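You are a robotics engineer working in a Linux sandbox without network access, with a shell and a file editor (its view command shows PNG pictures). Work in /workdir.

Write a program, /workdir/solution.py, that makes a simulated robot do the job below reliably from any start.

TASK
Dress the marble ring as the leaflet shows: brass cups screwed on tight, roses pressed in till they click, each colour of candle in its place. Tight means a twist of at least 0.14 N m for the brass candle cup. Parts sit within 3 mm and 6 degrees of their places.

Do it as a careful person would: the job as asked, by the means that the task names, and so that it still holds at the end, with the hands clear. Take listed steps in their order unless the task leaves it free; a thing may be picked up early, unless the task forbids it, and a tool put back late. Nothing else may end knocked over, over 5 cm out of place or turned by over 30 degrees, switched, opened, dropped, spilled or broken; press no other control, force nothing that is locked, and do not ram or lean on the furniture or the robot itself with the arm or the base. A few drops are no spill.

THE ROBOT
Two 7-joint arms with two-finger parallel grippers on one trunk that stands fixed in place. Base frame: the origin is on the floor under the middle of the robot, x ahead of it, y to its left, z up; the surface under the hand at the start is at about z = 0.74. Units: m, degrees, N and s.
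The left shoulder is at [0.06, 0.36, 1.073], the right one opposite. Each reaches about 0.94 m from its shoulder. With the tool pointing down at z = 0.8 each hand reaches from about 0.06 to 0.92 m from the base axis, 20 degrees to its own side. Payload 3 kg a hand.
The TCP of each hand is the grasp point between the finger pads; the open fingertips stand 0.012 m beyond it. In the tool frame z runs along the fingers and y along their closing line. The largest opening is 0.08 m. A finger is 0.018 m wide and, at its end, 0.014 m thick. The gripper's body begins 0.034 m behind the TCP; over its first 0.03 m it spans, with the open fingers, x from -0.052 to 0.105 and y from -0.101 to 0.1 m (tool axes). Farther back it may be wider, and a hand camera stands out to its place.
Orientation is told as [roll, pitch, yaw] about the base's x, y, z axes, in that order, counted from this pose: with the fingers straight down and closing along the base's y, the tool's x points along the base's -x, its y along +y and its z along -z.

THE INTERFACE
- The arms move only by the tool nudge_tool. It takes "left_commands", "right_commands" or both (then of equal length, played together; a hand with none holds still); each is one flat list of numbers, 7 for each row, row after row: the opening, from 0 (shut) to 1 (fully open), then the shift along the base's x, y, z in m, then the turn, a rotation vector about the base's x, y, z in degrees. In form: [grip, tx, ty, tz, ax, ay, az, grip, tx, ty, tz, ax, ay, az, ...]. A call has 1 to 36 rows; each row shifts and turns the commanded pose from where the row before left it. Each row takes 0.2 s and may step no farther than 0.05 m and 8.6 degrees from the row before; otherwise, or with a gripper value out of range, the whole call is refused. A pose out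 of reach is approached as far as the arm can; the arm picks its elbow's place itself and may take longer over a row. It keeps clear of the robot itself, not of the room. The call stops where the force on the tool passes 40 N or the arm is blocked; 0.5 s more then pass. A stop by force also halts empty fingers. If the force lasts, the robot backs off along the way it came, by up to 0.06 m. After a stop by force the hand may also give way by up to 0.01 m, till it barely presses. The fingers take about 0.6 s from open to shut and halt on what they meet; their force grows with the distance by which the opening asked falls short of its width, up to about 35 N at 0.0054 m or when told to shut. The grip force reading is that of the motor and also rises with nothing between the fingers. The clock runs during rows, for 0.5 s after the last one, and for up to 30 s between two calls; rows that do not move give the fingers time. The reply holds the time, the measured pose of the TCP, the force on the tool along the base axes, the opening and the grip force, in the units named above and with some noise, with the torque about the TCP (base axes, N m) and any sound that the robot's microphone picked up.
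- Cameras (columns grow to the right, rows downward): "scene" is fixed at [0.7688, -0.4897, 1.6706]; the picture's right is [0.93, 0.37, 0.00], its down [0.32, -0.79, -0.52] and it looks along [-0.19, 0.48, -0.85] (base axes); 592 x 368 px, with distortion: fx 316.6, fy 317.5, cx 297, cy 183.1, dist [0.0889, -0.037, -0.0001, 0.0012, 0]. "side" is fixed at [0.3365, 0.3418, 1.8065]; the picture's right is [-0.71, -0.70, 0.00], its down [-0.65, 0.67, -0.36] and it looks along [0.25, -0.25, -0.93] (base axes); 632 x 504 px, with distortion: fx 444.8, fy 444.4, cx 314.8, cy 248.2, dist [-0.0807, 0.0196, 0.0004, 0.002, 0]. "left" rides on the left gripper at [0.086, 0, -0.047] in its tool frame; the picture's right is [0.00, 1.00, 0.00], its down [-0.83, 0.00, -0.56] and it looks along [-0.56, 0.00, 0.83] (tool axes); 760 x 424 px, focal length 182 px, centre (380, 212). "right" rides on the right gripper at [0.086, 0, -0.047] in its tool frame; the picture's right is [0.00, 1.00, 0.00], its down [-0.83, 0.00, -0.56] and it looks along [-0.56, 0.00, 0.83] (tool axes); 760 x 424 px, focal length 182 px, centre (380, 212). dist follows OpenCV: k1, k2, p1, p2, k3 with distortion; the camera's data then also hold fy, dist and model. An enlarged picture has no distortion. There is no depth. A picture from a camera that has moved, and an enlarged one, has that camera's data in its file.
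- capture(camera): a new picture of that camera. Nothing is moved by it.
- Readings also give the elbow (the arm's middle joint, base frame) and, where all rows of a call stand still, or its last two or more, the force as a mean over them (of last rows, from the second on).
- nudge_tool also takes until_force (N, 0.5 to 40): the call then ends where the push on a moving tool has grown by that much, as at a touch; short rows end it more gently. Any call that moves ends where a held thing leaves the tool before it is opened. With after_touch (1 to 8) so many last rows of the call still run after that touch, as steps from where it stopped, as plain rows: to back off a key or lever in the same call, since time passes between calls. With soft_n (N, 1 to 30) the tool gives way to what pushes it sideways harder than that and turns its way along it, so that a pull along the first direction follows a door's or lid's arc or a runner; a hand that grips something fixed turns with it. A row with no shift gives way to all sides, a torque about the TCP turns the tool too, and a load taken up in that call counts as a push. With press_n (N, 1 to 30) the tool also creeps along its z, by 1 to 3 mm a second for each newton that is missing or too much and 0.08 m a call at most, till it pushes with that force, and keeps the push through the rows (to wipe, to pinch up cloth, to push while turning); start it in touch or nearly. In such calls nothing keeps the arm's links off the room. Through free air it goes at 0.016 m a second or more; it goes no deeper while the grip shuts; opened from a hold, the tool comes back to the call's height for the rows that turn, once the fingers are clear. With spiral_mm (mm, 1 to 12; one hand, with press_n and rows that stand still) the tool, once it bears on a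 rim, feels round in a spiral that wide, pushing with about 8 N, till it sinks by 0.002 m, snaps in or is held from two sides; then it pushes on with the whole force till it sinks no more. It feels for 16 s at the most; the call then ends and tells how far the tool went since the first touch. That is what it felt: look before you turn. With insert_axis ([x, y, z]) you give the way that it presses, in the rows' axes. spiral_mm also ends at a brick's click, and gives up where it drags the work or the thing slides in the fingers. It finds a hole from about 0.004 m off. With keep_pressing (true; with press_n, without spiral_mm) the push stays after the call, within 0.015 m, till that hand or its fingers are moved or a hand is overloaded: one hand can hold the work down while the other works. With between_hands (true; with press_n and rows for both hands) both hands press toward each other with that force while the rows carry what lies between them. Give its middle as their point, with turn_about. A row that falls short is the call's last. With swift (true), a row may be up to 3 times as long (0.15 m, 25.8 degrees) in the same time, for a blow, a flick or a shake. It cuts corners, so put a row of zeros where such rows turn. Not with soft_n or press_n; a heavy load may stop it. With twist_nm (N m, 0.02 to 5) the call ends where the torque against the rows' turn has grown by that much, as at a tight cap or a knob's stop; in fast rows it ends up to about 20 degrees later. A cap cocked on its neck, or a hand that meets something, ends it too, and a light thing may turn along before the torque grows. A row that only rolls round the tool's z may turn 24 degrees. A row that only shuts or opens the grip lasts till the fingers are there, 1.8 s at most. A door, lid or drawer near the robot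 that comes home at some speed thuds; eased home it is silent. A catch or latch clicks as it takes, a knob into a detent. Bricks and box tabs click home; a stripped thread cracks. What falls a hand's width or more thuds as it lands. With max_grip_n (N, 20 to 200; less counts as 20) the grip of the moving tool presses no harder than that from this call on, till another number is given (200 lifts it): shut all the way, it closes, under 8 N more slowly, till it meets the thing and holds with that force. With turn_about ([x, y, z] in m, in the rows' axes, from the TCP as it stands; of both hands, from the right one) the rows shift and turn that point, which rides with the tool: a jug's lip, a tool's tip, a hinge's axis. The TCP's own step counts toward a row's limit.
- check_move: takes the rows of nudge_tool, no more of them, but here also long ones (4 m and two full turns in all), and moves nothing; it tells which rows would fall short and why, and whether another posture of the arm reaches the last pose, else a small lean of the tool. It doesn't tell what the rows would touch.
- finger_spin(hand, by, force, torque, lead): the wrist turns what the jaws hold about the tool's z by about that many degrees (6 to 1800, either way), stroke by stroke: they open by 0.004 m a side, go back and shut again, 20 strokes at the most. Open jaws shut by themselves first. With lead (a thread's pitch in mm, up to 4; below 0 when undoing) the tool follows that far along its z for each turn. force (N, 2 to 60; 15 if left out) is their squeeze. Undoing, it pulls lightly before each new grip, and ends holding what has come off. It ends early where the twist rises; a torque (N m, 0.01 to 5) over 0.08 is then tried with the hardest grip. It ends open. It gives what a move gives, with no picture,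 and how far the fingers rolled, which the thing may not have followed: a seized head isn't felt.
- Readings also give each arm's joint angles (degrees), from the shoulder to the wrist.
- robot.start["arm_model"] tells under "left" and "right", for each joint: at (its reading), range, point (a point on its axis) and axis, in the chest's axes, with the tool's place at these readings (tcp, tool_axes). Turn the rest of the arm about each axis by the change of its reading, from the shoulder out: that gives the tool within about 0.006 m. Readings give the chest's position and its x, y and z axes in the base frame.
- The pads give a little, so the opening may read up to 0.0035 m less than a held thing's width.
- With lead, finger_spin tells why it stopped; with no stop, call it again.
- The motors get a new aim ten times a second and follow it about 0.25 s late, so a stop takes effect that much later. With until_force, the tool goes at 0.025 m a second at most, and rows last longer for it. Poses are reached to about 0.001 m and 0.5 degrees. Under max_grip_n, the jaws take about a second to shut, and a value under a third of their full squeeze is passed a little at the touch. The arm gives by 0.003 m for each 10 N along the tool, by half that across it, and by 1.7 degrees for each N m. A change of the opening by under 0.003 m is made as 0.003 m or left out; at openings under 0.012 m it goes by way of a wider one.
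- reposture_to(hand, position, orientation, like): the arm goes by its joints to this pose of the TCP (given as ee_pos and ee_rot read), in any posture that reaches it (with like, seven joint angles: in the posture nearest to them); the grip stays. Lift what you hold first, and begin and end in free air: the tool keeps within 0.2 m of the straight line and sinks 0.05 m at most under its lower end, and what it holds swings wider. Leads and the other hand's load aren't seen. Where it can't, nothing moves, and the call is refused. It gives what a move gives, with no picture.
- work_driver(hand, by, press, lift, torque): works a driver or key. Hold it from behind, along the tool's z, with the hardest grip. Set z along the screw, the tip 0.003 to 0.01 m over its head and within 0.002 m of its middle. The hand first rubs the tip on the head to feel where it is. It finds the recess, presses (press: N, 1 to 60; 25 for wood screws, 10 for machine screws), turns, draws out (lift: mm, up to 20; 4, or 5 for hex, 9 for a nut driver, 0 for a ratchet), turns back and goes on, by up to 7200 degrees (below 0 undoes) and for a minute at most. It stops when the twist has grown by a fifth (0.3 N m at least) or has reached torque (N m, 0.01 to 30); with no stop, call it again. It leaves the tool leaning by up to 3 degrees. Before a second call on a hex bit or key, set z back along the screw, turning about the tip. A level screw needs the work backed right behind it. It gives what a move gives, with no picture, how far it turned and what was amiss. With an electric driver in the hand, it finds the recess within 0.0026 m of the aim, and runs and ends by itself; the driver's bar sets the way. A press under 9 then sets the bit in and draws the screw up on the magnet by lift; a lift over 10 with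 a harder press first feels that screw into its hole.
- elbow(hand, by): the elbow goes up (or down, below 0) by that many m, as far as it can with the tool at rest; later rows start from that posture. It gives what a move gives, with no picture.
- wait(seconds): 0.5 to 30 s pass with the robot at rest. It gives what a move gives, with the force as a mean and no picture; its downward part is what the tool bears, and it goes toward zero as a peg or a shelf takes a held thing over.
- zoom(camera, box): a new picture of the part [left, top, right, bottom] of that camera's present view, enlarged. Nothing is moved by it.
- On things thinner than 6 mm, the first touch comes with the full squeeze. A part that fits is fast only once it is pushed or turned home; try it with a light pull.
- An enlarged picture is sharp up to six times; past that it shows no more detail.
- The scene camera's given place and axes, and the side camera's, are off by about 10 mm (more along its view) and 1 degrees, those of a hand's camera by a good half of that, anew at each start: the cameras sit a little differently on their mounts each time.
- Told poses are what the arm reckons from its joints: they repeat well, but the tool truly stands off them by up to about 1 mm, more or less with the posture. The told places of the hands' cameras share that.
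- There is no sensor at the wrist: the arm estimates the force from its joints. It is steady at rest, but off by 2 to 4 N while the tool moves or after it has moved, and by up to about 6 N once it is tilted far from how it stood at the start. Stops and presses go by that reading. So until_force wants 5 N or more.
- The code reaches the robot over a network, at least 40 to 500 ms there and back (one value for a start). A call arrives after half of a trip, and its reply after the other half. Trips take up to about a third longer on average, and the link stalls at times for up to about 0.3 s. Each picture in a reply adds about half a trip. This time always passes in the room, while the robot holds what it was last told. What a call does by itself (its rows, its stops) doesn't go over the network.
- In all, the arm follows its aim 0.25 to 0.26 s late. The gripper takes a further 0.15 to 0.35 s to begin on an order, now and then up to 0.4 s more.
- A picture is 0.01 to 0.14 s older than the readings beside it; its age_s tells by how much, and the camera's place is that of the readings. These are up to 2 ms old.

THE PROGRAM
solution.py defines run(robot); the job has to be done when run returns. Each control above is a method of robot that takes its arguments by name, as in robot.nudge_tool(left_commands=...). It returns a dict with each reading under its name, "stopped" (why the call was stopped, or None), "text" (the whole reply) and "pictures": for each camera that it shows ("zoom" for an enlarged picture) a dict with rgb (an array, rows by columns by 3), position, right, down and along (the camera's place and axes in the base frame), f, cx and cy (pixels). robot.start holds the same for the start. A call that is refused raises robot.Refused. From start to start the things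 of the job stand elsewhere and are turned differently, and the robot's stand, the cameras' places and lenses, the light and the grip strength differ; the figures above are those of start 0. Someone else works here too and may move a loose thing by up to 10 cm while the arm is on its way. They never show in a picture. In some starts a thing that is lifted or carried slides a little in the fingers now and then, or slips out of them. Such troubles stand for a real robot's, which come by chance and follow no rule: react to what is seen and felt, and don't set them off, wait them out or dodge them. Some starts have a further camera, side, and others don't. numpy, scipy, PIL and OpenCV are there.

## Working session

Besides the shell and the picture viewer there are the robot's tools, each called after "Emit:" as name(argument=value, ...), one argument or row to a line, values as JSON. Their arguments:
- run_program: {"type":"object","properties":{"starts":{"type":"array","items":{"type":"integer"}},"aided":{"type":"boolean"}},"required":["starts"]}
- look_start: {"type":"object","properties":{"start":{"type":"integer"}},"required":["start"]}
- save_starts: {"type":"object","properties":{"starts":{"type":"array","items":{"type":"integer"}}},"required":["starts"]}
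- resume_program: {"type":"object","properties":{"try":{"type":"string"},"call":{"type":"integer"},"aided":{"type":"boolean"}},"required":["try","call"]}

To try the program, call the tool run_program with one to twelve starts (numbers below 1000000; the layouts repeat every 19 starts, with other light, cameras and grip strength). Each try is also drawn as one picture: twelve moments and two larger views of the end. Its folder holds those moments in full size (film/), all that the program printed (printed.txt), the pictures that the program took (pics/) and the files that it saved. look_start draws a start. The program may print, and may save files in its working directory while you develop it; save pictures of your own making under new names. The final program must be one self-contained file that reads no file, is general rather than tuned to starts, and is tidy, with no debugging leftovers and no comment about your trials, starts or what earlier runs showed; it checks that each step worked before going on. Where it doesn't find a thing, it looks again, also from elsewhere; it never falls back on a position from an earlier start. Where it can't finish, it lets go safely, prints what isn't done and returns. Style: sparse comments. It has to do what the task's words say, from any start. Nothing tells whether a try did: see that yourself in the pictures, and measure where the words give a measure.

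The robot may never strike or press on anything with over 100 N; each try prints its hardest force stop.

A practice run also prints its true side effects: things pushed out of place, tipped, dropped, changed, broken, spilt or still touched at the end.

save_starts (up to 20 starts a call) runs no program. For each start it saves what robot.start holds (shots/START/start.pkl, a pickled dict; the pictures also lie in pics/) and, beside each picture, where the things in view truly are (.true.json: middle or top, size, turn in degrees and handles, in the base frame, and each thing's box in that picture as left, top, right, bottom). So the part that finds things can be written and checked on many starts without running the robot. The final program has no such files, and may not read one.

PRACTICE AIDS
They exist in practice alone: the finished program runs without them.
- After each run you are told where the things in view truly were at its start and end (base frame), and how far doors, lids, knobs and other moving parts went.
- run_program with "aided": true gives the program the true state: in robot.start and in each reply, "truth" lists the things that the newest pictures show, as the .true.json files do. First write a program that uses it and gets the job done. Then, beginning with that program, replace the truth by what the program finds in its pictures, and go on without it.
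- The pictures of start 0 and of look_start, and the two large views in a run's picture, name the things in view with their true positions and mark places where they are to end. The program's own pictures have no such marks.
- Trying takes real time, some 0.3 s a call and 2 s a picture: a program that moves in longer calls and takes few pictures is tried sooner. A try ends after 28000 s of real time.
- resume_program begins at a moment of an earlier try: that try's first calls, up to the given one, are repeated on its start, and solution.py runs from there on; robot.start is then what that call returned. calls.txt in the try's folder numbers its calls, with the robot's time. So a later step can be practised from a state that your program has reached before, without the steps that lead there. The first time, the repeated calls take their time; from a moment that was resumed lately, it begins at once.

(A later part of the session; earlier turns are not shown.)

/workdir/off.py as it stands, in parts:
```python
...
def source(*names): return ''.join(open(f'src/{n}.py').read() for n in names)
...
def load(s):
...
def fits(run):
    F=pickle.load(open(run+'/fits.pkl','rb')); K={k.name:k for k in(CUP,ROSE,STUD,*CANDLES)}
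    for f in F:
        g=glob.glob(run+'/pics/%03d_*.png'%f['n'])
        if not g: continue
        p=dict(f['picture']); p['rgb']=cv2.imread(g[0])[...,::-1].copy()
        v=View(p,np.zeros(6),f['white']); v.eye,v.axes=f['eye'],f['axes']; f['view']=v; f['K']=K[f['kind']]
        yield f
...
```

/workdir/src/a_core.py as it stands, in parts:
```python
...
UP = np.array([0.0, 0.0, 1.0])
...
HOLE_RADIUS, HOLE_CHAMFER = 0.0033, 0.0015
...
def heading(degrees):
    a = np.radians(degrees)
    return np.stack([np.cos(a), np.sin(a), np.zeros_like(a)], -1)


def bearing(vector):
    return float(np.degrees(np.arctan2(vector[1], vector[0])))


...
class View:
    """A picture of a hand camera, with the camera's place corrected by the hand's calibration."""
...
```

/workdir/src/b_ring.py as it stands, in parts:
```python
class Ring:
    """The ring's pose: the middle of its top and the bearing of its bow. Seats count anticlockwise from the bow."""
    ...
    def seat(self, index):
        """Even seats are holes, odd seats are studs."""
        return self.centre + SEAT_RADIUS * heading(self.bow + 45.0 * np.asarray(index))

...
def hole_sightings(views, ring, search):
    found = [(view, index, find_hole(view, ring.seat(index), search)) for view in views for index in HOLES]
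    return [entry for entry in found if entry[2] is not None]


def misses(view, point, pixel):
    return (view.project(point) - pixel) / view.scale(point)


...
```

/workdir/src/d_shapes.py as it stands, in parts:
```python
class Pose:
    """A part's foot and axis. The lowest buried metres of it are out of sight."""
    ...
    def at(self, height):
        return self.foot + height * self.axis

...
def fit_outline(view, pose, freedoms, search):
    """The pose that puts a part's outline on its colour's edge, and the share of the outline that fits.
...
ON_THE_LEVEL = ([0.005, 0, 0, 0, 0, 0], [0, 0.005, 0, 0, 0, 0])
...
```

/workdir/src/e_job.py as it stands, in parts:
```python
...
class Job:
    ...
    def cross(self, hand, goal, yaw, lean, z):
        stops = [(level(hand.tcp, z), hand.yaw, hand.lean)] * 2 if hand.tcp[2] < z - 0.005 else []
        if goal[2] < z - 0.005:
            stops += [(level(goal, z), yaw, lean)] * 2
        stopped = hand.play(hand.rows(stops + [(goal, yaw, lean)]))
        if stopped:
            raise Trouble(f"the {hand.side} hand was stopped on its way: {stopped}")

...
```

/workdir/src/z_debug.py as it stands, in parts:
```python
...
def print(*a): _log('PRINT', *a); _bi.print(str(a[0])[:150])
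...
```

```bash
cd /workdir; ls runs/013_start0 runs/013_start0/pics | head -120; head -40 runs/013_start0/calls.txt | cut -c1-200; grep -n -E "fit |calibrate|gauge|aim|insert|pick" runs/013_start0/o.txt | cut -c1-170 | head -120
```

```text
runs/013_start0:
calls.txt
film
film.png
fits.pkl
o.txt
pics
printed.txt
solution.py

runs/013_start0/pics:
000_left.json
000_left.png
000_right.json
000_right.png
000_scene.json
000_scene.png
000_side.json
000_side.png
002_left.json
002_left.png
005_left.json
005_left.png
006_zoom.json
006_zoom.png
008_zoom.json
008_zoom.png
011_zoom.json
011_zoom.png
013_zoom.json
013_zoom.png
016_zoom.json
016_zoom.png
019_right.json
019_right.png
021_right.json
021_right.png
022_zoom.json
022_zoom.png
025_zoom.json
025_zoom.png
027_zoom.json
027_zoom.png
030_zoom.json
030_zoom.png
032_zoom.json
032_zoom.png
035_zoom.json
035_zoom.png
039_left.json
039_left.png
041_left.json
041_left.png
044_left.json
044_left.png
047_left.json
047_left.png
049_left.json
049_left.png
052_left.json
052_left.png
055_right.json
055_right.png
058_right.json
058_right.png
060_right.json
060_right.png
063_right.json
063_right.png
065_right.json
065_right.png
068_right.json
068_right.png
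077_zoom.json
077_zoom.png
081_zoom.json
081_zoom.png
089_zoom.json
089_zoom.png
090_zoom.json
090_zoom.png
165_zoom.json
165_zoom.png
168_zoom.json
168_zoom.png
171_zoom.json
171_zoom.png
179_zoom.json
179_zoom.png
180_zoom.json
180_zoom.png
214_zoom.json
214_zoom.png
216_zoom.json
216_zoom.png
219_zoom.json
219_zoom.png
224_zoom.json
224_zoom.png
225_zoom.json
225_zoom.png
260_zoom.json
260_zoom.png
263_zoom.json
263_zoom.png
266_zoom.json
266_zoom.png
274_zoom.json
274_zoom.png
275_zoom.json
275_zoom.png
304_zoom.json
304_zoom.png
307_zoom.json
307_zoom.png
310_zoom.json
310_zoom.png
317_zoom.json
317_zoom.png
318_zoom.json
1 3.0 s nudge_tool
2 3.2 s capture
3 5.2 s nudge_tool
4 5.4 s capture
5 5.7 s zoom
6 7.5 s nudge_tool
7 7.7 s zoom
8 11.9 s nudge_tool
9 12.1 s zoom
10 15.9 s nudge_tool
11 16.1 s zoom
12 19.5 s nudge_tool
13 19.7 s zoom
14 24.7 s nudge_tool
15 24.9 s capture
16 28.9 s nudge_tool
17 29.1 s capture
18 29.4 s zoom
19 31.2 s nudge_tool
20 31.4 s zoom
21 35.8 s nudge_tool
22 36.0 s zoom
23 39.8 s nudge_tool
24 40.0 s zoom
25 44.1 s nudge_tool
26 44.4 s zoom
27 48.7 s nudge_tool
28 48.9 s zoom
29 53.4 s nudge_tool
30 55.6 s nudge_tool
31 55.8 s capture
32 58.9 s nudge_tool
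33 59.1 s capture
34 61.9 s nudge_tool
35 62.1 s capture
36 68.8 s nudge_tool
37 69.0 s capture
38 71.5 s nudge_tool
39 71.6 s capture
40 77.6 s nudge_tool
1: 13   20 calibrate ('left', [-0.9, 0.7, -4.1, 14.9, -5.2, 11.7], [690.1, 40.2, 764.0], np.float64(179.6))
2: 26   44 calibrate ('right', [4.6, 0.4, -0.8, -4.9, 0.5, -1.4], [689.7, 39.7, 764.0], np.float64(-179.7))
6: 58  117 gauge_height [689.7, 39.7, 763.7]
7: 61  127 fit cup  q 0.80 moved [2.4, -1.8, 0.0] tilt 0.0 ('err', [0.5, -1.3, -0.3], 0)
9: 64  130 fit cup  q 1.00 moved [1.0, -0.8, 0.0] tilt 0.0 ('err', [1.6, -2.1, -0.3], 0)
10: 69  136 pick ('right', 'cup', [816.0, -275.0, 740.0], -34, 0.0295)
11: 71  140 fit stud  q 0.86 moved [0.0, 0.0, 0.0] tilt 0.0 
12: 71  140 aim (3, [0.0, 0.0, 0.0])
13: 72  140 fit cup held q 0.92 moved [0.8, -0.3, -0.6] tilt 0.8 ('err', [3.1, 1.5, -0.5], 0)
16: 75  150 insert (3, [3.7, 26.7, 45.0])
44:131  400 fit cup  q 0.64 moved [1.3, -0.7, 0.0] tilt 0.0 ('err', [1.3, 0.1, -0.3], 0)
45:131  400 fit ('DONE', 'cup', 3)
46:134  410 fit cup  q 0.79 moved [2.6, -1.2, 0.0] tilt 0.0 ('err', [2.1, -1.8, -0.3], 0)
48:137  414 fit cup  q 1.00 moved [1.1, -0.9, 0.0] tilt 0.0 ('err', [3.2, -2.6, -0.3], 0)
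49:142  420 pick ('left', 'cup', [654.0, 185.0, 740.0], -36, 0.0295)
50:144  423 fit stud  q 1.00 moved [2.5, -1.4, 0.0] tilt 0.0 
51:144  423 aim (5, [2.5, -1.4, 0.0])
52:145  423 fit cup held q 0.77 moved [-1.1, 0.1, 1.0] tilt 1.6 ('err', [3.8, -0.5, 0.1], 1)
55:151  435 insert (5, [1.0, -1.1, 150.0])
68:173  586 fit cup  q 0.66 moved [-0.1, -4.0, 0.0] tilt 0.0 ('err', [-0.0, -2.3, -0.3], 0)
69:173  586 fit ('DONE', 'cup', 5)
70:175  589 fit cup  q 0.79 moved [2.2, 0.2, 0.0] tilt 0.0 ('err', [1.9, 0.0, -0.3], 0)
72:178  593 fit cup  q 0.84 moved [1.8, -0.3, 0.0] tilt 0.0 ('err', [3.7, -0.2, -0.3], 0)
73:181  597 pick ('left', 'cup', [657.0, 341.0, 740.0], -2, 0.0295)
74:183  600 fit stud  q 1.00 moved [-0.3, -0.4, 0.0] tilt 0.0 
75:183  600 aim (1, [-0.3, -0.4, 0.0])
76:184  600 fit cup held q 0.90 moved [-0.5, 0.3, 0.2] tilt 1.9 ('err', [3.0, -1.8, 0.3], 0)
79:190  624 insert (1, [1.5, -23.2, 110.0])
92:215  763 fit cup  q 0.64 moved [-2.9, -3.7, 0.0] tilt 0.0 ('err', [1.6, -1.9, -0.3], 0)
93:215  763 fit ('DONE', 'cup', 1)
94:218  773 fit cup  q 0.76 moved [0.2, -1.6, 0.0] tilt 0.0 ('err', [0.6, -1.7, -0.3], 0)
96:221  777 fit cup  q 0.89 moved [0.5, -1.6, 0.0] tilt 0.0 ('err', [1.1, -3.4, -0.3], 0)
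97:226  782 pick ('right', 'cup', [649.0, -386.0, 740.0], -68, 0.0295)
98:228  790 fit stud  q 1.00 moved [-1.1, -2.6, 0.0] tilt 0.0 
99:228  790 aim (7, [-1.1, -2.6, 0.0])
100:229  790 fit cup held q 0.79 moved [-0.6, -0.1, -0.7] tilt 0.6 ('err', [-0.4, 3.0, -0.6], 0)
103:235  801 insert (7, [1.7, 93.4, 150.0])
114:255  923 fit cup  q 0.67 moved [-1.6, 0.2, 0.0] tilt 0.0 ('err', [0.6, 2.2, -0.3], 0)
115:255  923 fit ('DONE', 'cup', 7)
116:258  933 fit rose  q 0.73 moved [0.9, 0.4, 0.0] tilt 0.0 ('err', [1.4, 0.6, -0.3], 0)
118:261  937 fit rose  q 0.79 moved [1.4, 1.5, 0.0] tilt 0.0 ('err', [2.8, 2.1, -0.3], 0)
119:266  943 pick ('left', 'rose', [721.0, 507.0, 740.0], 28, 0.0292)
120:268  947 aim (4, [-4.5, -7.5, 0.0])
121:269  947 fit rose held q 0.77 moved [-1.8, 2.0, 1.6] tilt 1.4 ('err', [0.3, -1.3, 0.8], 0)
123:272  953 insert (4, [6.7, -59.3, 0.0])
125:279  961 fit rose  q 0.59 moved [0.9, -2.0, 0.0] tilt 0.0 ('err', [1.1, -2.4, -0.3], 0)
126:279  961 fit ('DONE', 'rose', 4)
127:281  965 fit rose  q 0.78 moved [3.3, -0.8, 0.0] tilt 0.0 ('err', [2.2, -0.2, -0.3], 0)
129:284  968 fit rose  q 0.59 moved [2.2, 0.0, 0.0] tilt 0.0 ('err', [4.3, -0.2, -0.3], 0)
130:289  974 pick ('left', 'rose', [614.0, 261.0, 740.0], 0, 0.0295)
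131:291  977 aim (2, [-5.9, -5.1, 0.0])
132:292  977 fit rose held q 0.76 moved [-3.6, -1.5, 1.5] tilt 0.8 ('err', [1.6, 1.1, 1.2], 1)
135:298  992 insert (2, [2.3, 22.7, 0.0])
137:305 1000 fit rose  q 0.66 moved [0.7, -0.0, 0.0] tilt 0.0 ('err', [1.9, 0.5, -0.3], 0)
138:305 1000 fit ('DONE', 'rose', 2)
139:307 1004 fit rose  q 0.70 moved [4.4, -0.1, 0.0] tilt 0.0 ('err', [2.2, -0.3, -0.3], 0)
141:310 1007 fit rose  q 0.54 moved [2.1, -0.5, 0.0] tilt 0.0 ('err', [4.3, -0.8, -0.3], 0)
142:315 1013 pick ('left', 'rose', [500.0, 197.0, 740.0], 0, 0.0295)
143:317 1016 aim (6, [-2.5, -6.2, 0.0])
144:318 1016 fit rose held q 0.82 moved [-3.9, 0.1, 2.6] tilt 0.2 ('err', [0.9, -0.4, 1.7], 0)
146:323 1023 insert (6, [0.2, -6.1, 0.0])
148:330 1031 fit rose  q 0.52 moved [2.0, -0.0, 0.0] tilt 0.0 ('err', [1.8, -0.6, -0.3], 0)
149:330 1031 fit ('DONE', 'rose', 6)
150:332 1035 fit rose  q 0.67 moved [1.7, -0.9, 0.0] tilt 0.0 ('err', [1.6, 0.2, -0.3], 0)
152:335 1038 fit rose  q 0.66 moved [2.2, 0.9, 0.0] tilt 0.0 ('err', [3.8, 1.1, -0.3], 0)
153:338 1042 pick ('left', 'rose', [659.0, 435.0, 740.0], 2, 0.0292)
154:340 1046 aim (0, [-5.3, -4.1, 0.0])
155:341 1046 fit rose held q 0.77 moved [-0.1, 3.0, 2.4] tilt 0.4 ('err', [-0.1, -1.7, 2.0], 3)
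157:346 1054 insert (0, [3.0, -90.2, 0.0])
159:353 1062 fit rose  q 0.53 moved [-0.8, -2.6, 0.0] tilt 0.0 ('err', [-1.5, -3.3, -0.3], 0)
160:353 1062 fit ('DONE', 'rose', 0)
161:356 1070 fit purple candle  q 0.73 moved [2.3, -0.7, 0.0] tilt 0.0 ('err', [0.6, -1.4, 0.2], 0)
163:359 1074 fit purple candle  q 0.82 moved [0.2, -0.1, 0.0] tilt 0.0 ('err', [0.8, -1.5, 0.2], 0)
164:362 1078 pick ('right', 'purple candle', [681.0, -174.0, 750.0], -48, 0.0202)
165:364 1082 fit cup  q 0.54 moved [-6.4, -4.7, 0.0] tilt 0.0 ('err', [0.4, -0.4, -0.3], 0)
166:364 1082 aim (1, [-6.4, -4.7, 0.0])
167:365 1082 fit purple candle held q 0.91 moved [9.0, 0.0, 1.5] tilt 5.7 ('err', [3.2, 0.3, 0.5], 0)
170:374 1108 fit cup  q 0.54 moved [-6.6, -4.9, 0.0] tilt 0.0 ('err', [0.2, -0.7, -0.3], 0)
171:374 1108 aim (1, [-6.6, -4.9, 0.0])
172:375 1108 fit purple candle held q 0.92 moved [3.9, 0.9, 2.1] tilt 3.2 ('err', [3.5, -0.4, 0.7], 2)
175:381 1131 fit cup  q 0.54 moved [-6.1, -4.8, 0.0] tilt 0.0 ('err', [0.6, -0.5, -0.3], 0)
176:381 1131 aim (1, [-6.1, -4.8, 0.0])
177:382 1131 fit purple candle held q 0.92 moved [4.5, -0.8, 3.7] tilt 3.1 ('err', [3.5, -0.4, 0.5], 2)
180:388 1155 fit cup  q 0.54 moved [-5.9, -4.8, 0.0] tilt 0.0 ('err', [0.9, -0.5, -0.3], 0)
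181:388 1155 aim (1, [-5.9, -4.8, 0.0])
182:389 1155 fit purple candle held q 0.92 moved [5.8, 0.5, 4.7] tilt 3.7 ('err', [3.9, 0.3, 1.0], 2)
185:396 1180 insert TROUBLE the purple candle does not go into its seat
186:396 1180 fit TROUBLE the purple candle does not go into its seat
```

```bash
cd /workdir; cat t_a.py; python - <<'E'
import json,glob
f=sorted(glob.glob('shots/0/pics/*.true.json'))
print(f)
for t in json.load(open(f[0]))['things']: print(t)
E
```

```text
exec(open('off.py').read()); exec(source('a_core','b_ring','c_survey','d_shapes'))
ims=[]
for f in fits(sys.argv[1]):
    if f['n'] in map(int,sys.argv[2:]):
        K=f['K']; P=[Pose(K,*f['fit'],f['guess'][2])]
        if f['truth']: P.append(Pose(K,np.array(f['truth']['centre'])-K.height/2*UP-0.0003*UP,UP,f['guess'][2]))
        ims.append(overlay(f,P))
grid(ims,4)
['shots/0/pics/000_left.true.json', 'shots/0/pics/000_right.true.json', 'shots/0/pics/000_scene.true.json', 'shots/0/pics/000_side.true.json']
{'name': 'red dinner candle', 'centre': [0.488, -0.057, 0.776], 'size': [0.021, 0.021, 0.073], 'yaw': -133.0, 'tilt': 0, 'foot_top_z': [0.74, 0.813], 'box': [172, 117, 219, 136]}
{'name': 'yellow dinner candle', 'centre': [0.666, -0.12, 0.796], 'size': [0.021, 0.021, 0.093], 'yaw': -72.0, 'tilt': 0, 'foot_top_z': [0.75, 0.843], 'box': [185, 214, 220, 241]}
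{'name': 'green dinner candle', 'centre': [0.717, -0.28, 0.806], 'size': [0.021, 0.021, 0.113], 'yaw': -72.0, 'tilt': 0, 'foot_top_z': [0.75, 0.863], 'box': [106, 233, 162, 269]}
{'name': 'purple dinner candle', 'centre': [0.683, -0.173, 0.816], 'size': [0.021, 0.021, 0.133], 'yaw': -72.0, 'tilt': 0, 'foot_top_z': [0.75, 0.883], 'box': [138, 221, 197, 265]}
{'name': 'brass candle cup', 'centre': [0.654, 0.186, 0.755], 'size': [0.03, 0.03, 0.03], 'yaw': 174.0, 'tilt': 0, 'foot_top_z': [0.74, 0.77], 'box': [350, 199, 365, 218]}
{'name': 'brass candle cup', 'centre': [0.657, 0.341, 0.755], 'size': [0.03, 0.03, 0.03], 'yaw': -123.0, 'tilt': 0, 'foot_top_z': [0.74, 0.77], 'box': [422, 200, 439, 219]}
{'name': 'brass candle cup', 'centre': [0.649, -0.386, 0.755], 'size': [0.03, 0.03, 0.03], 'yaw': -143.0, 'tilt': 0, 'foot_top_z': [0.74, 0.77], 'box': [75, 199, 110, 218]}
{'name': 'brass candle cup', 'centre': [0.818, -0.275, 0.755], 'size': [0.03, 0.03, 0.03], 'yaw': 80.0, 'tilt': 0, 'foot_top_z': [0.74, 0.77], 'box': [178, 253, 200, 269]}
{'name': 'pink wax rose', 'centre': [0.721, 0.507, 0.757], 'size': [0.031, 0.03, 0.034], 'yaw': 48.0, 'tilt': 0, 'foot_top_z': [0.74, 0.774], 'box': [490, 227, 506, 240]}
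{'name': 'pink wax rose', 'centre': [0.659, 0.434, 0.757], 'size': [0.031, 0.03, 0.034], 'yaw': 80.0, 'tilt': 0, 'foot_top_z': [0.74, 0.774], 'box': [466, 204, 483, 218]}
{'name': 'pink wax rose', 'centre': [0.502, 0.197, 0.757], 'size': [0.031, 0.03, 0.034], 'yaw': 166.0, 'tilt': 0, 'foot_top_z': [0.74, 0.774], 'box': [348, 123, 367, 144]}
{'name': 'pink wax rose', 'centre': [0.615, 0.26, 0.757], 'size': [0.031, 0.03, 0.034], 'yaw': -11.0, 'tilt': 0, 'foot_top_z': [0.74, 0.774], 'box': [386, 186, 402, 202]}
{'name': 'candle block', 'centre': [0.692, -0.2, 0.757], 'size': [0.22, 0.055, 0.034], 'yaw': -72.0, 'tilt': 0, 'foot_top_z': [0.74, 0.774], 'box': [136, 198, 242, 245]}
{'name': 'rose rack', 'centre': [0.73, 0.3, 0.75], 'size': [0.22, 0.045, 0.02], 'yaw': -90.0, 'tilt': 0, 'foot_top_z': [0.74, 0.76], 'box': [362, 224, 457, 243]}
{'name': 'yellow wax cake wedge', 'centre': [0.625, -0.465, 0.763], 'size': [0.048, 0.066, 0.047], 'yaw': 110.0, 'tilt': 0, 'foot_top_z': [0.74, 0.787], 'box': [9, 180, 79, 215]}
{'name': 'marble ring', 'centre': [0.684, 0.04, 0.756], 'size': [0.207, 0.22, 0.032], 'yaw': -90.0, 'tilt': 0, 'foot_top_z': [0.74, 0.772], 'box': [244, 172, 342, 256]}
```

```bash
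cd /workdir; python - <<'E'
s=open('off.py').read()
s=s.replace("""    for f in F:
        g=glob.glob(run+'/pics/%03d_*.png'%f['n'])
        if not g: continue
""","""    J={j:json.load(open(j)) for j in sorted(glob.glob(run+'/pics/*_zoom.json')) if 'true' not in j}
    for f in F:
        g=[j[:-4]+'png' for j,c in J.items() if np.allclose(c['position'],f['picture']['position'],atol=2e-4) and abs(c['f']-f['picture']['f'])<0.5 and abs(c['cx']-f['picture']['cx'])<1 and abs(c['cy']-f['picture']['cy'])<1]
        if not g: continue
""")
open('off.py','w').write(s)
E
cat runs/013_start0/pics/077_zoom.json; python t_a.py runs/013_start0 134 137 72 281 284 292 364 365
```

```text
{"position": [0.7433, -0.2278, 0.8971], "right": [0.5516, 0.8342, 0.002], "down": [0.6884, -0.4565, 0.5637], "along": [0.4711, -0.3095, -0.826], "f": 943.8, "cx": 408.4, "cy": 253.4, "age_s": 0.026}
```

View /workdir/v/a.png

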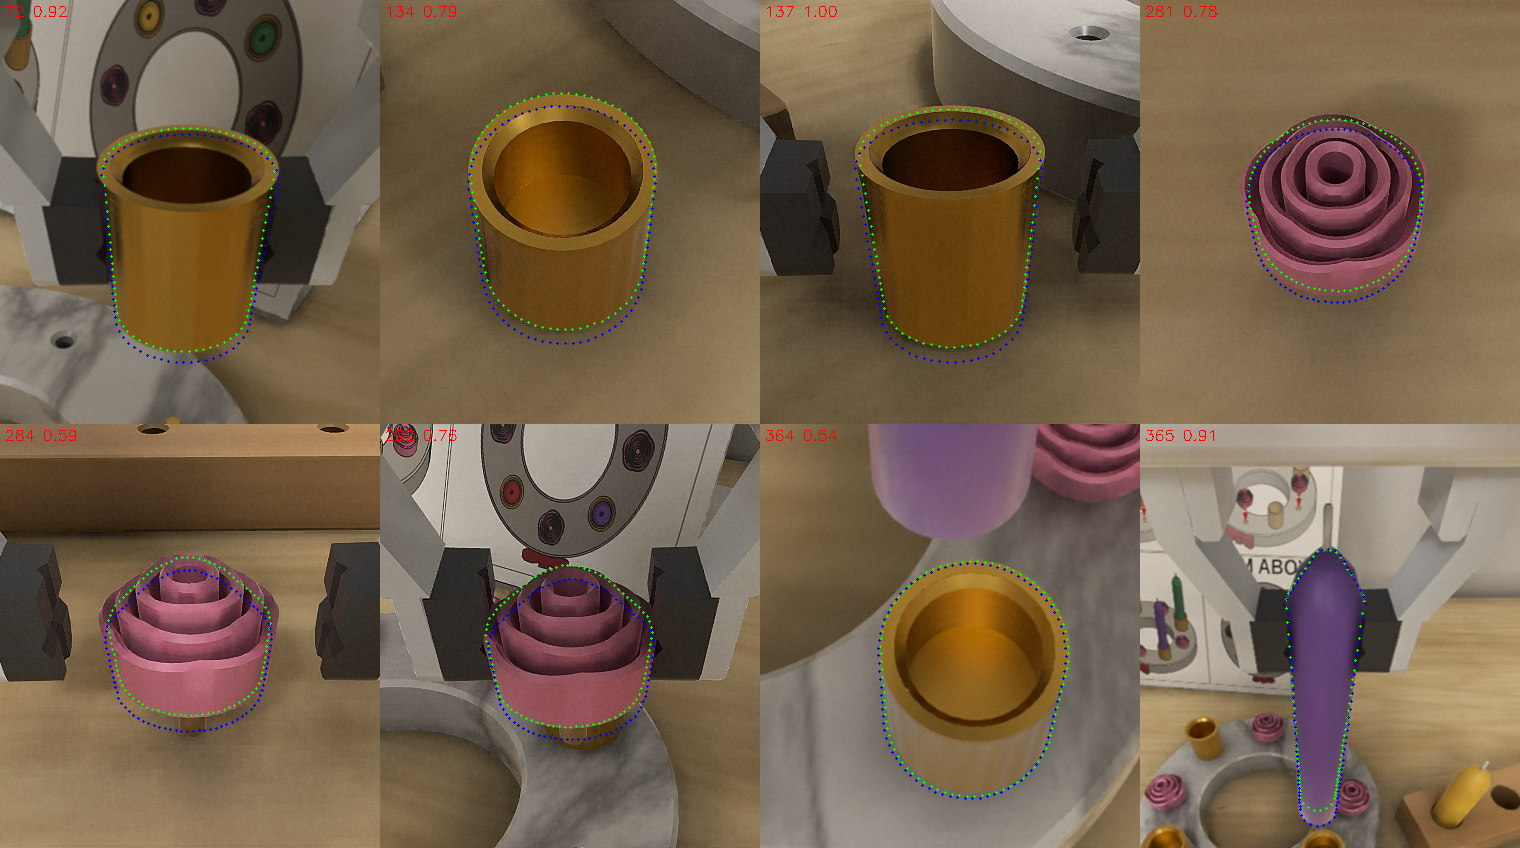

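```bash
cd /workdir; cat src/exp6.py; cat t_cal.py; python - <<'E'
import pickle,numpy as np
F=pickle.load(open('runs/013_start0/fits.pkl','rb'))
for f in F:
    if f['truth']: print(f['n'],f['kind'],f['truth']['centre'],end=' | ')
E
```

```text
def run(robot):
    import pickle,time
    D={'cal':[],'survey':[],'tips':[],'leaf':[],'touch':{}}
    hands=[Hand(robot,'left'),Hand(robot,'right')]
    rs=[find_ring(h.view(robot.start['pictures'][h.side]),np.array([0.6,0,0.764]),0.3) for h in hands]
    ring=[r for r in rs if r is not None][0]
    D['ring0']=(ring.centre,ring.bow)
    c=ring.centre
    park=lambda h: np.array([0.35,0.45*h.sign,1.05])
    for h in hands: h.go(park(h),0,0)
    for h in hands:
        for yaw,lean,back,hh in [(0,0,0.11,0.32),(0,0,0.08,0.21),(-90,0,0.07,0.21),(-180,0,0.07,0.23),(-90,0,0.11,0.32)]:
            yaw*=h.sign
            eye=c-back*heading(yaw)+hh*UP
            h.go(h.within_reach(eye-attitude(yaw,lean)@CAMERA_AT,yaw,lean),yaw,lean)
            D['cal'].append((h.side,h.zoom(ring.rim,0.012).picture,h.tcp,h.axes))
        h.width=0.0
        h.go([c[0]-0.2,c[1]+0.1*h.sign,1.03],0,25)
        h.grip(0.0)
        D['tips'].append((h.side,h.zoom(h.tcp+0.006*h.axes[:,2],0.022).picture,h.tcp,h.axes))
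        h.go([c[0]-0.02,c[1]+0.05*h.sign,1.04],0,-15)
        h.grip(0.08)
        D['leaf'].append((h.side,h.capture().picture,h.tcp,h.axes))
        D['leaf'].append((h.side,h.zoom([level(c+[0.25,y,0],0.83) for y in(-0.25,0.2)],0.05).picture,h.tcp,h.axes))
        for dx,dy,yaw in [(-0.25,0.12,0),(-0.25,0.42,0),(-0.03,0.42,0),(-0.03,0.14,0),(0.1,0.14,-180),(0.1,0.42,-180)]:
            yaw*=h.sign
            h.go(h.within_reach([c[0]+dx,c[1]+dy*h.sign,1.03],yaw),yaw,0)
            D['survey'].append((h.side,h.capture().picture,h.tcp,h.axes))
        if len(robot.start.get('truth',[])):
            true=[np.array(t['centre']) for t in robot.start['truth'] if 'rack' in t['name']]
            if true:
                p=true[0]+[-0.04-0.078,-0.26,0]; h.width=0.0
                h.go(level(p,1.0),90*(-h.sign),0); h.go(level(p,0.79))
                h.go(level(p,0.765),step=0.002,until_force=5); D['touch'][h.side]=h.tcp[2]
                h.go(level(p,1.0)); h.width=0.08
        h.go(park(h),0,0)
    pickle.dump(D,open('data.pkl','wb'))
src=open('src/a_core.py').read()+open('src/b_ring.py').read()
src=src.replace("    return state[:6], unpack","    print(len(sightings),'p85 %.2f'%np.percentile(np.abs(fit.fun), 85),end=' ')\n    return state[:6], unpack")
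exec(src)
import pickle,time,glob,json,re
CAL={}
for d in sorted(glob.glob('runs/01[23]_start*'),key=lambda d:int(d.split('start')[1])):
    s=int(d.split('start')[1]); D=pickle.load(open(d+'/data.pkl','rb'))
    T={}
    for f in glob.glob(f'shots/{s}/pics/*.true.json'):
        for t in json.load(open(f))['things']: T[t['name']]=t
    true=np.array(T['rose rack']['centre'])+[-0.04,-0.26,0.014]
    for side in('left','right'):
        t=time.time()
        pics=[p for sd,p,_,_ in D['cal'] if sd==side]
        v=View(pics[0],np.zeros(6),np.ones(3)); r=find_ring(v,D["ring0"][0],0.04) or Ring(*D["ring0"])
        print(s,side,end=' ')
        w=marble_white(v,r)
        try: m,r=fit_mount(pics,w,r)
        except Trouble as e: print(e); continue
        CAL[s,side]=(m,w,r.centre,r.bow)
        print((m[:3]*1000).round(1),np.degrees(m[3:]).round(1),'ring',((r.centre-true)*1000).round(1),round(wrap(r.bow-180),1),'touch %.1f'%((D['touch'].get(side,0)-0.776)*1000),w.round(2),round(time.time()-t,1))
pickle.dump(CAL,open('cal.pkl','wb'))
61 cup [0.818, -0.275, 0.755] | 64 cup [0.818, -0.275, 0.755] | 72 cup [0.743, -0.017, 0.831] | 131 cup [0.745, -0.016, 0.779] | 134 cup [0.654, 0.186, 0.755] | 137 cup [0.654, 0.186, 0.755] | 145 cup [0.74, 0.095, 0.832] | 173 cup [0.747, 0.092, 0.779] | 175 cup [0.657, 0.341, 0.755] | 178 cup [0.657, 0.341, 0.755] | 184 cup [0.632, -0.014, 0.832] | 215 cup [0.63, -0.018, 0.779] | 218 cup [0.649, -0.386, 0.755] | 221 cup [0.649, -0.386, 0.755] | 229 cup [0.635, 0.091, 0.833] | 255 cup [0.631, 0.09, 0.779] | 258 rose [0.721, 0.507, 0.757] | 261 rose [0.721, 0.507, 0.757] | 269 rose [0.766, 0.043, 0.827] | 279 rose [0.763, 0.033, 0.769] | 281 rose [0.615, 0.26, 0.757] | 284 rose [0.615, 0.26, 0.757] | 292 rose [0.685, -0.041, 0.826] | 305 rose [0.683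, -0.044, 0.769] | 307 rose [0.502, 0.197, 0.757] | 310 rose [0.502, 0.197, 0.757] | 318 rose [0.684, 0.118, 0.827] | 330 rose [0.687, 0.112, 0.769] | 332 rose [0.659, 0.434, 0.757] | 335 rose [0.659, 0.434, 0.757] | 341 rose [0.612, 0.043, 0.827] | 353 rose [0.607, 0.036, 0.769] | 356 purple candle [0.683, -0.173, 0.816] | 359 purple candle [0.683, -0.173, 0.816] | 364 cup [0.628, -0.02, 0.779] | 365 purple candle [0.634, -0.016, 0.906] | 374 cup [0.628, -0.02, 0.779] | 375 purple candle [0.632, -0.015, 0.907] | 381 cup [0.628, -0.02, 0.779] | 382 purple candle [0.632, -0.016, 0.908] | 388 cup [0.628, -0.02, 0.779] | 389 purple candle [0.632, -0.016, 0.909] | 
```

```bash
cd /workdir; cat > t_cal2.py <<'E'
exec(open('off.py').read()); exec(source('a_core','b_ring','c_survey','d_shapes'))
CAL=pickle.load(open('cal.pkl','rb'))
for s in range(10):
    D=pickle.load(open(glob.glob(f'runs/012_start{s}/data.pkl')[0],'rb'))
    for side in('left','right'):
        m,w,c,b=CAL[s,side]
        pics=[p for sd,p,_,_ in D['cal'] if sd==side]
        views=[View(p,m,w) for p in pics]
        S=[(views.index(v),i,px) for v,i,px in hole_sightings(views,Ring(c,b),0.005)]
        ztop=D['touch'].get(side,0.7763)-0.0123
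        out=[]
        for mode in(0,1):
            def res(x):
                vs=[View(dict(p,f=p['f']*(1+x[9]*mode)),x[:6],w) for p in pics]; r=Ring([x[6],x[7],ztop-HOLE_CHAMFER],np.degrees(x[8]))
                return np.concatenate([misses(vs[k],r.seat(i),px)/0.0003 for k,i,px in S]+[x[:6]/[.005,.005,.005,.02,.02,.02],x[9:]/0.03])
            f=least_squares(res,[*m,c[0],c[1],np.radians(b),0],loss='soft_l1',x_scale=0.001)
            sd=np.sqrt(np.diag(np.linalg.inv(f.jac.T@f.jac)))
            out.append('%s %s f%+.1f%% rms %.2f'%((f.x[:3]*1000).round(1),np.degrees(f.x[3:6]).round(1),f.x[9]*100,np.sqrt(np.mean(f.fun**2))))
        print(s,side[0],pics[0]['f'],'%.4f'%ztop,*out,(sd[[0,1,2,3,4,5,9]]*1000).round(1) if s==0 else '')
E
python t_cal2.py
```

```text
0 l 586.3 0.7635 [-1.2 -0.6 -2.4] [ 0.8 -0.1  0. ] f+0.0% rms 0.35 [-1.2 -0.7 -2.2] [ 0.8 -0.1  0. ] f-0.1% rms 0.35 [0.4 0.5 0.9 1.7 3.2 9.5 4.2]
0 r 590.8 0.7639 [ 5.  -0.3  0.4] [-0.3 -0.1  0.2] f+0.0% rms 0.40 [ 4.9 -0.5  0.8] [-0.3 -0.1  0.2] f-0.2% rms 0.39 [0.4 0.5 0.9 1.9 3.2 9.5 4.2]
1 l 590.8 0.7638 [-1.5 -3.5  6.1] [-0.3 -0.  -0.1] f+0.0% rms 0.40 [-1.5 -3.7  6.5] [-0.3 -0.  -0.1] f-0.2% rms 0.40 
1 r 586.3 0.7637 [-0.9 -3.7  8.2] [ 0.2 -0.3 -0.1] f+0.0% rms 0.34 [-0.9 -3.8  8.6] [ 0.1 -0.3 -0.1] f-0.2% rms 0.34 
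2 l 590.8 0.7636 [ 4.   5.3 -0.9] [-0.5  0.4  0. ] f+0.0% rms 0.47 [ 4.   5.1 -0.3] [-0.6  0.4  0. ] f-0.3% rms 0.46 
2 r 595.3 0.7636 [3.1 0.5 2.7] [-0.4 -0.7 -0.4] f+0.0% rms 0.29 [3.1 0.5 2.8] [-0.4 -0.7 -0.4] f-0.1% rms 0.29 
3 l 586.3 0.7644 [-5.3  1.6  4.4] [-0.1  0.3 -0.5] f+0.0% rms 0.40 [-5.3  1.5  4.6] [-0.1  0.3 -0.5] f-0.1% rms 0.40 
3 r 590.8 0.7642 [-3.8 -2.   1.7] [0.3 0.3 0. ] f+0.0% rms 0.34 [-3.8 -2.2  2.1] [0.2 0.3 0. ] f-0.2% rms 0.33 
4 l 590.8 0.7637 [  1.7   0.2 -12.9] [-0.1 -0.   1. ] f+0.0% rms 0.59 [  1.7   0.1 -12.7] [-0.2 -0.   1. ] f-0.1% rms 0.58 
4 r 590.8 0.7644 [-2.9  0.8 -8. ] [-0.9 -0.9  0.3] f+0.0% rms 0.80 [-2.9  1.  -8.7] [-0.9 -0.9  0.3] f+0.3% rms 0.80 
5 l 586.3 0.7639 [ 5.4 -9.4  7.6] [-0.6 -0.3 -0.1] f+0.0% rms 0.47 [ 5.4 -9.5  7.7] [-0.7 -0.3 -0.1] f-0.1% rms 0.47 
5 r 590.8 0.7636 [ 4.  -0.7  6.8] [-0.3 -0.2  0.5] f+0.0% rms 0.36 [ 4.  -0.7  6.9] [-0.3 -0.2  0.5] f-0.1% rms 0.36 
6 l 586.3 0.7638 [-3.8 -3.1  1.1] [0.2 0.2 0.1] f+0.0% rms 0.48 [-3.8 -3.2  1.3] [0.2 0.2 0.1] f-0.1% rms 0.48 
6 r 590.8 0.7642 [-0.3 -0.7  4. ] [ 0.  -0.   0.1] f+0.0% rms 0.32 [-0.3 -0.7  4. ] [ 0.  -0.   0.1] f+0.0% rms 0.32 
7 l 586.3 0.7648 [-3.8 -1.1 -5.2] [-0.3 -0.2  0.2] f+0.0% rms 0.46 [-3.8 -1.2 -4.8] [-0.3 -0.2  0.2] f-0.1% rms 0.45 
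7 r 586.3 0.7639 [1.1 3.7 2.4] [0.1 0.4 0. ] f+0.0% rms 0.27 [1.1 3.5 2.9] [0.1 0.4 0. ] f-0.2% rms 0.25 
8 l 590.8 0.7643 [ 1.3  1.1 -8.4] [ 0.2  0.2 -0.2] f+0.0% rms 0.49 [ 1.3  0.9 -8.1] [ 0.1  0.2 -0.2] f-0.2% rms 0.49 
8 r 590.8 0.7643 [-3.8 -1.  -4.4] [-0.  -0.2  0.5] f+0.0% rms 0.59 [-3.8 -1.2 -3.8] [-0.1 -0.2  0.6] f-0.3% rms 0.57 
9 l 590.8 0.7641 [ 2.7  7.  -2.9] [-0.4 -0.3  0.6] f+0.0% rms 0.67 [ 2.7  7.1 -3. ] [-0.4 -0.3  0.6] f+0.1% rms 0.67 
9 r 586.3 0.7642 [  0.8  -1.7 -15. ] [-0.4  0.1  0.3] f+0.0% rms 0.58 [  0.8  -1.8 -14.9] [-0.4  0.1  0.3] f-0.1% rms 0.57 
```

```bash
cd /workdir; cat > t_b.py <<'E'
exec(open('off.py').read()); exec(source('a_core','b_ring','c_survey','d_shapes'))
M={'l':np.array([-1.2,-0.6,-2.4,*np.radians([0.8,-0.1,0])*1000])/1000,'r':np.array([5,-0.3,0.4,*np.radians([-0.3,-0.1,0.2])*1000])/1000}
FREE=(*ON_THE_LEVEL,[0,0,0.005,0,0,0])
for f in fits('runs/013_start0'):
    if not f['truth'] or len(f['freedoms'])==5: continue
    p=f['view'].picture; told=np.array([p['right'],p['down'],p['along']]).T
    side='r' if ((f['eye']-p['position'])@told)[0]>0.002 else 'l'
    v=View(p,M[side],f['white']); K=f['K']; t=np.array(f['truth']['centre'])
    o=[]
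    for fr in(ON_THE_LEVEL,FREE):
        g=Pose(K,*f['fit'],f['guess'][2]); g.foot[2]+=0.0003
        P,q=fit_outline(v,g,fr,0.005); e=P.at(K.height/2)-t
        a=heading(bearing(t-v.eye)); o.append('q%.2f along %.1f side %.1f z %.1f'%(q,e@a*1000,e@np.cross(UP,a)*1000,e[2]*1000))
    print(f['n'],side,K.name,'d %.2f'%np.linalg.norm(t-v.eye),' | '.join(o))
E
python t_b.py
```

```text
61 r cup d 0.17 q0.78 along 0.4 side -0.7 z 0.0 | q0.83 along 2.1 side -0.7 z -2.7
64 r cup d 0.10 q0.83 along 0.8 side -0.7 z 0.0 | q1.00 along 2.8 side -0.8 z -1.6
131 r cup d 0.14 q0.64 along 0.1 side -0.3 z 0.0 | q0.68 along 2.1 side -0.3 z -2.3
134 l cup d 0.17 q0.77 along 1.4 side 0.1 z 0.0 | q0.79 along 2.7 side 0.1 z -2.1
137 l cup d 0.10 q0.71 along 1.8 side 0.2 z 0.0 | q1.00 along 3.6 side 0.2 z -1.7
173 l cup d 0.14 q0.58 along 0.3 side -0.4 z 0.0 | q0.67 along 3.0 side -0.4 z -3.1
175 l cup d 0.17 q0.78 along 0.6 side 0.2 z 0.0 | q0.81 along 2.4 side 0.3 z -2.8
178 l cup d 0.10 q0.67 along 1.6 side 0.4 z 0.0 | q0.88 along 3.6 side 0.4 z -2.0
215 l cup d 0.14 q0.51 along 0.4 side -0.2 z 0.0 | q0.64 along 3.1 side -0.3 z -3.0
218 r cup d 0.17 q0.74 along 1.1 side 0.1 z 0.0 | q0.78 along 2.8 side 0.1 z -2.7
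221 r cup d 0.10 q0.80 along 1.8 side 0.0 z 0.0 | q0.89 along 3.3 side -0.0 z -1.2
255 r cup d 0.14 q0.64 along 1.1 side 0.5 z 0.0 | q0.67 along 3.2 side 0.5 z -2.5
258 l rose d 0.17 q0.84 along 0.3 side -0.1 z -0.0 | q0.89 along -1.4 side -0.2 z 3.0
261 l rose d 0.10 q0.81 along 0.5 side 0.6 z -0.0 | q0.82 along 1.1 side 0.7 z -0.4
279 l rose d 0.14 q0.86 along 1.3 side 0.1 z 0.0 | q0.91 along -0.8 side 0.2 z 2.9
281 l rose d 0.17 q0.79 along 0.9 side 0.0 z -0.0 | q0.83 along -1.0 side 0.1 z 3.1
284 l rose d 0.10 q0.79 along 1.4 side 0.5 z -0.0 | q0.79 along 0.8 side 0.4 z 0.5
305 l rose d 0.14 q0.86 along 0.7 side -0.0 z 0.0 | q0.97 along -1.3 side -0.0 z 2.9
307 l rose d 0.17 q0.86 along 0.9 side -0.2 z 0.0 | q0.90 along -0.9 side -0.3 z 3.0
310 l rose d 0.10 q0.89 along 1.6 side -0.2 z 0.0 | q0.86 along 0.8 side -0.2 z 0.6
330 l rose d 0.14 q0.77 along 0.7 side -0.2 z 0.0 | q0.94 along -1.9 side -0.2 z 3.6
332 l rose d 0.17 q0.84 along 0.5 side 0.2 z -0.0 | q0.89 along -1.4 side 0.2 z 3.3
335 l rose d 0.10 q0.86 along 0.9 side 0.8 z -0.0 | q0.82 along 0.0 side 0.7 z 0.7
353 l rose d 0.14 q0.80 along 1.4 side -0.6 z 0.0 | q0.84 along -1.3 side -0.3 z 3.4
356 r purple candle d 0.20 q0.67 along 0.7 side -0.3 z 0.5 | q0.77 along 2.4 side -0.3 z -2.2
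359 r purple candle d 0.12 q0.78 along -0.1 side -0.2 z 0.5 | q0.83 along 1.5 side -0.3 z -0.7
364 r cup d 0.23 q0.53 along -0.2 side -0.1 z 0.0 | q0.56 along 1.5 side -0.2 z -3.5
374 r cup d 0.23 q0.53 along -0.4 side -0.4 z 0.0 | q0.56 along 1.3 side -0.5 z -3.3
381 r cup d 0.23 q0.53 along 0.1 side -0.3 z 0.0 | q0.53 along 1.4 side -0.3 z -2.7
388 r cup d 0.23 q0.53 along 0.3 side -0.2 z 0.0 | q0.56 along 1.9 side -0.2 z -3.1
```

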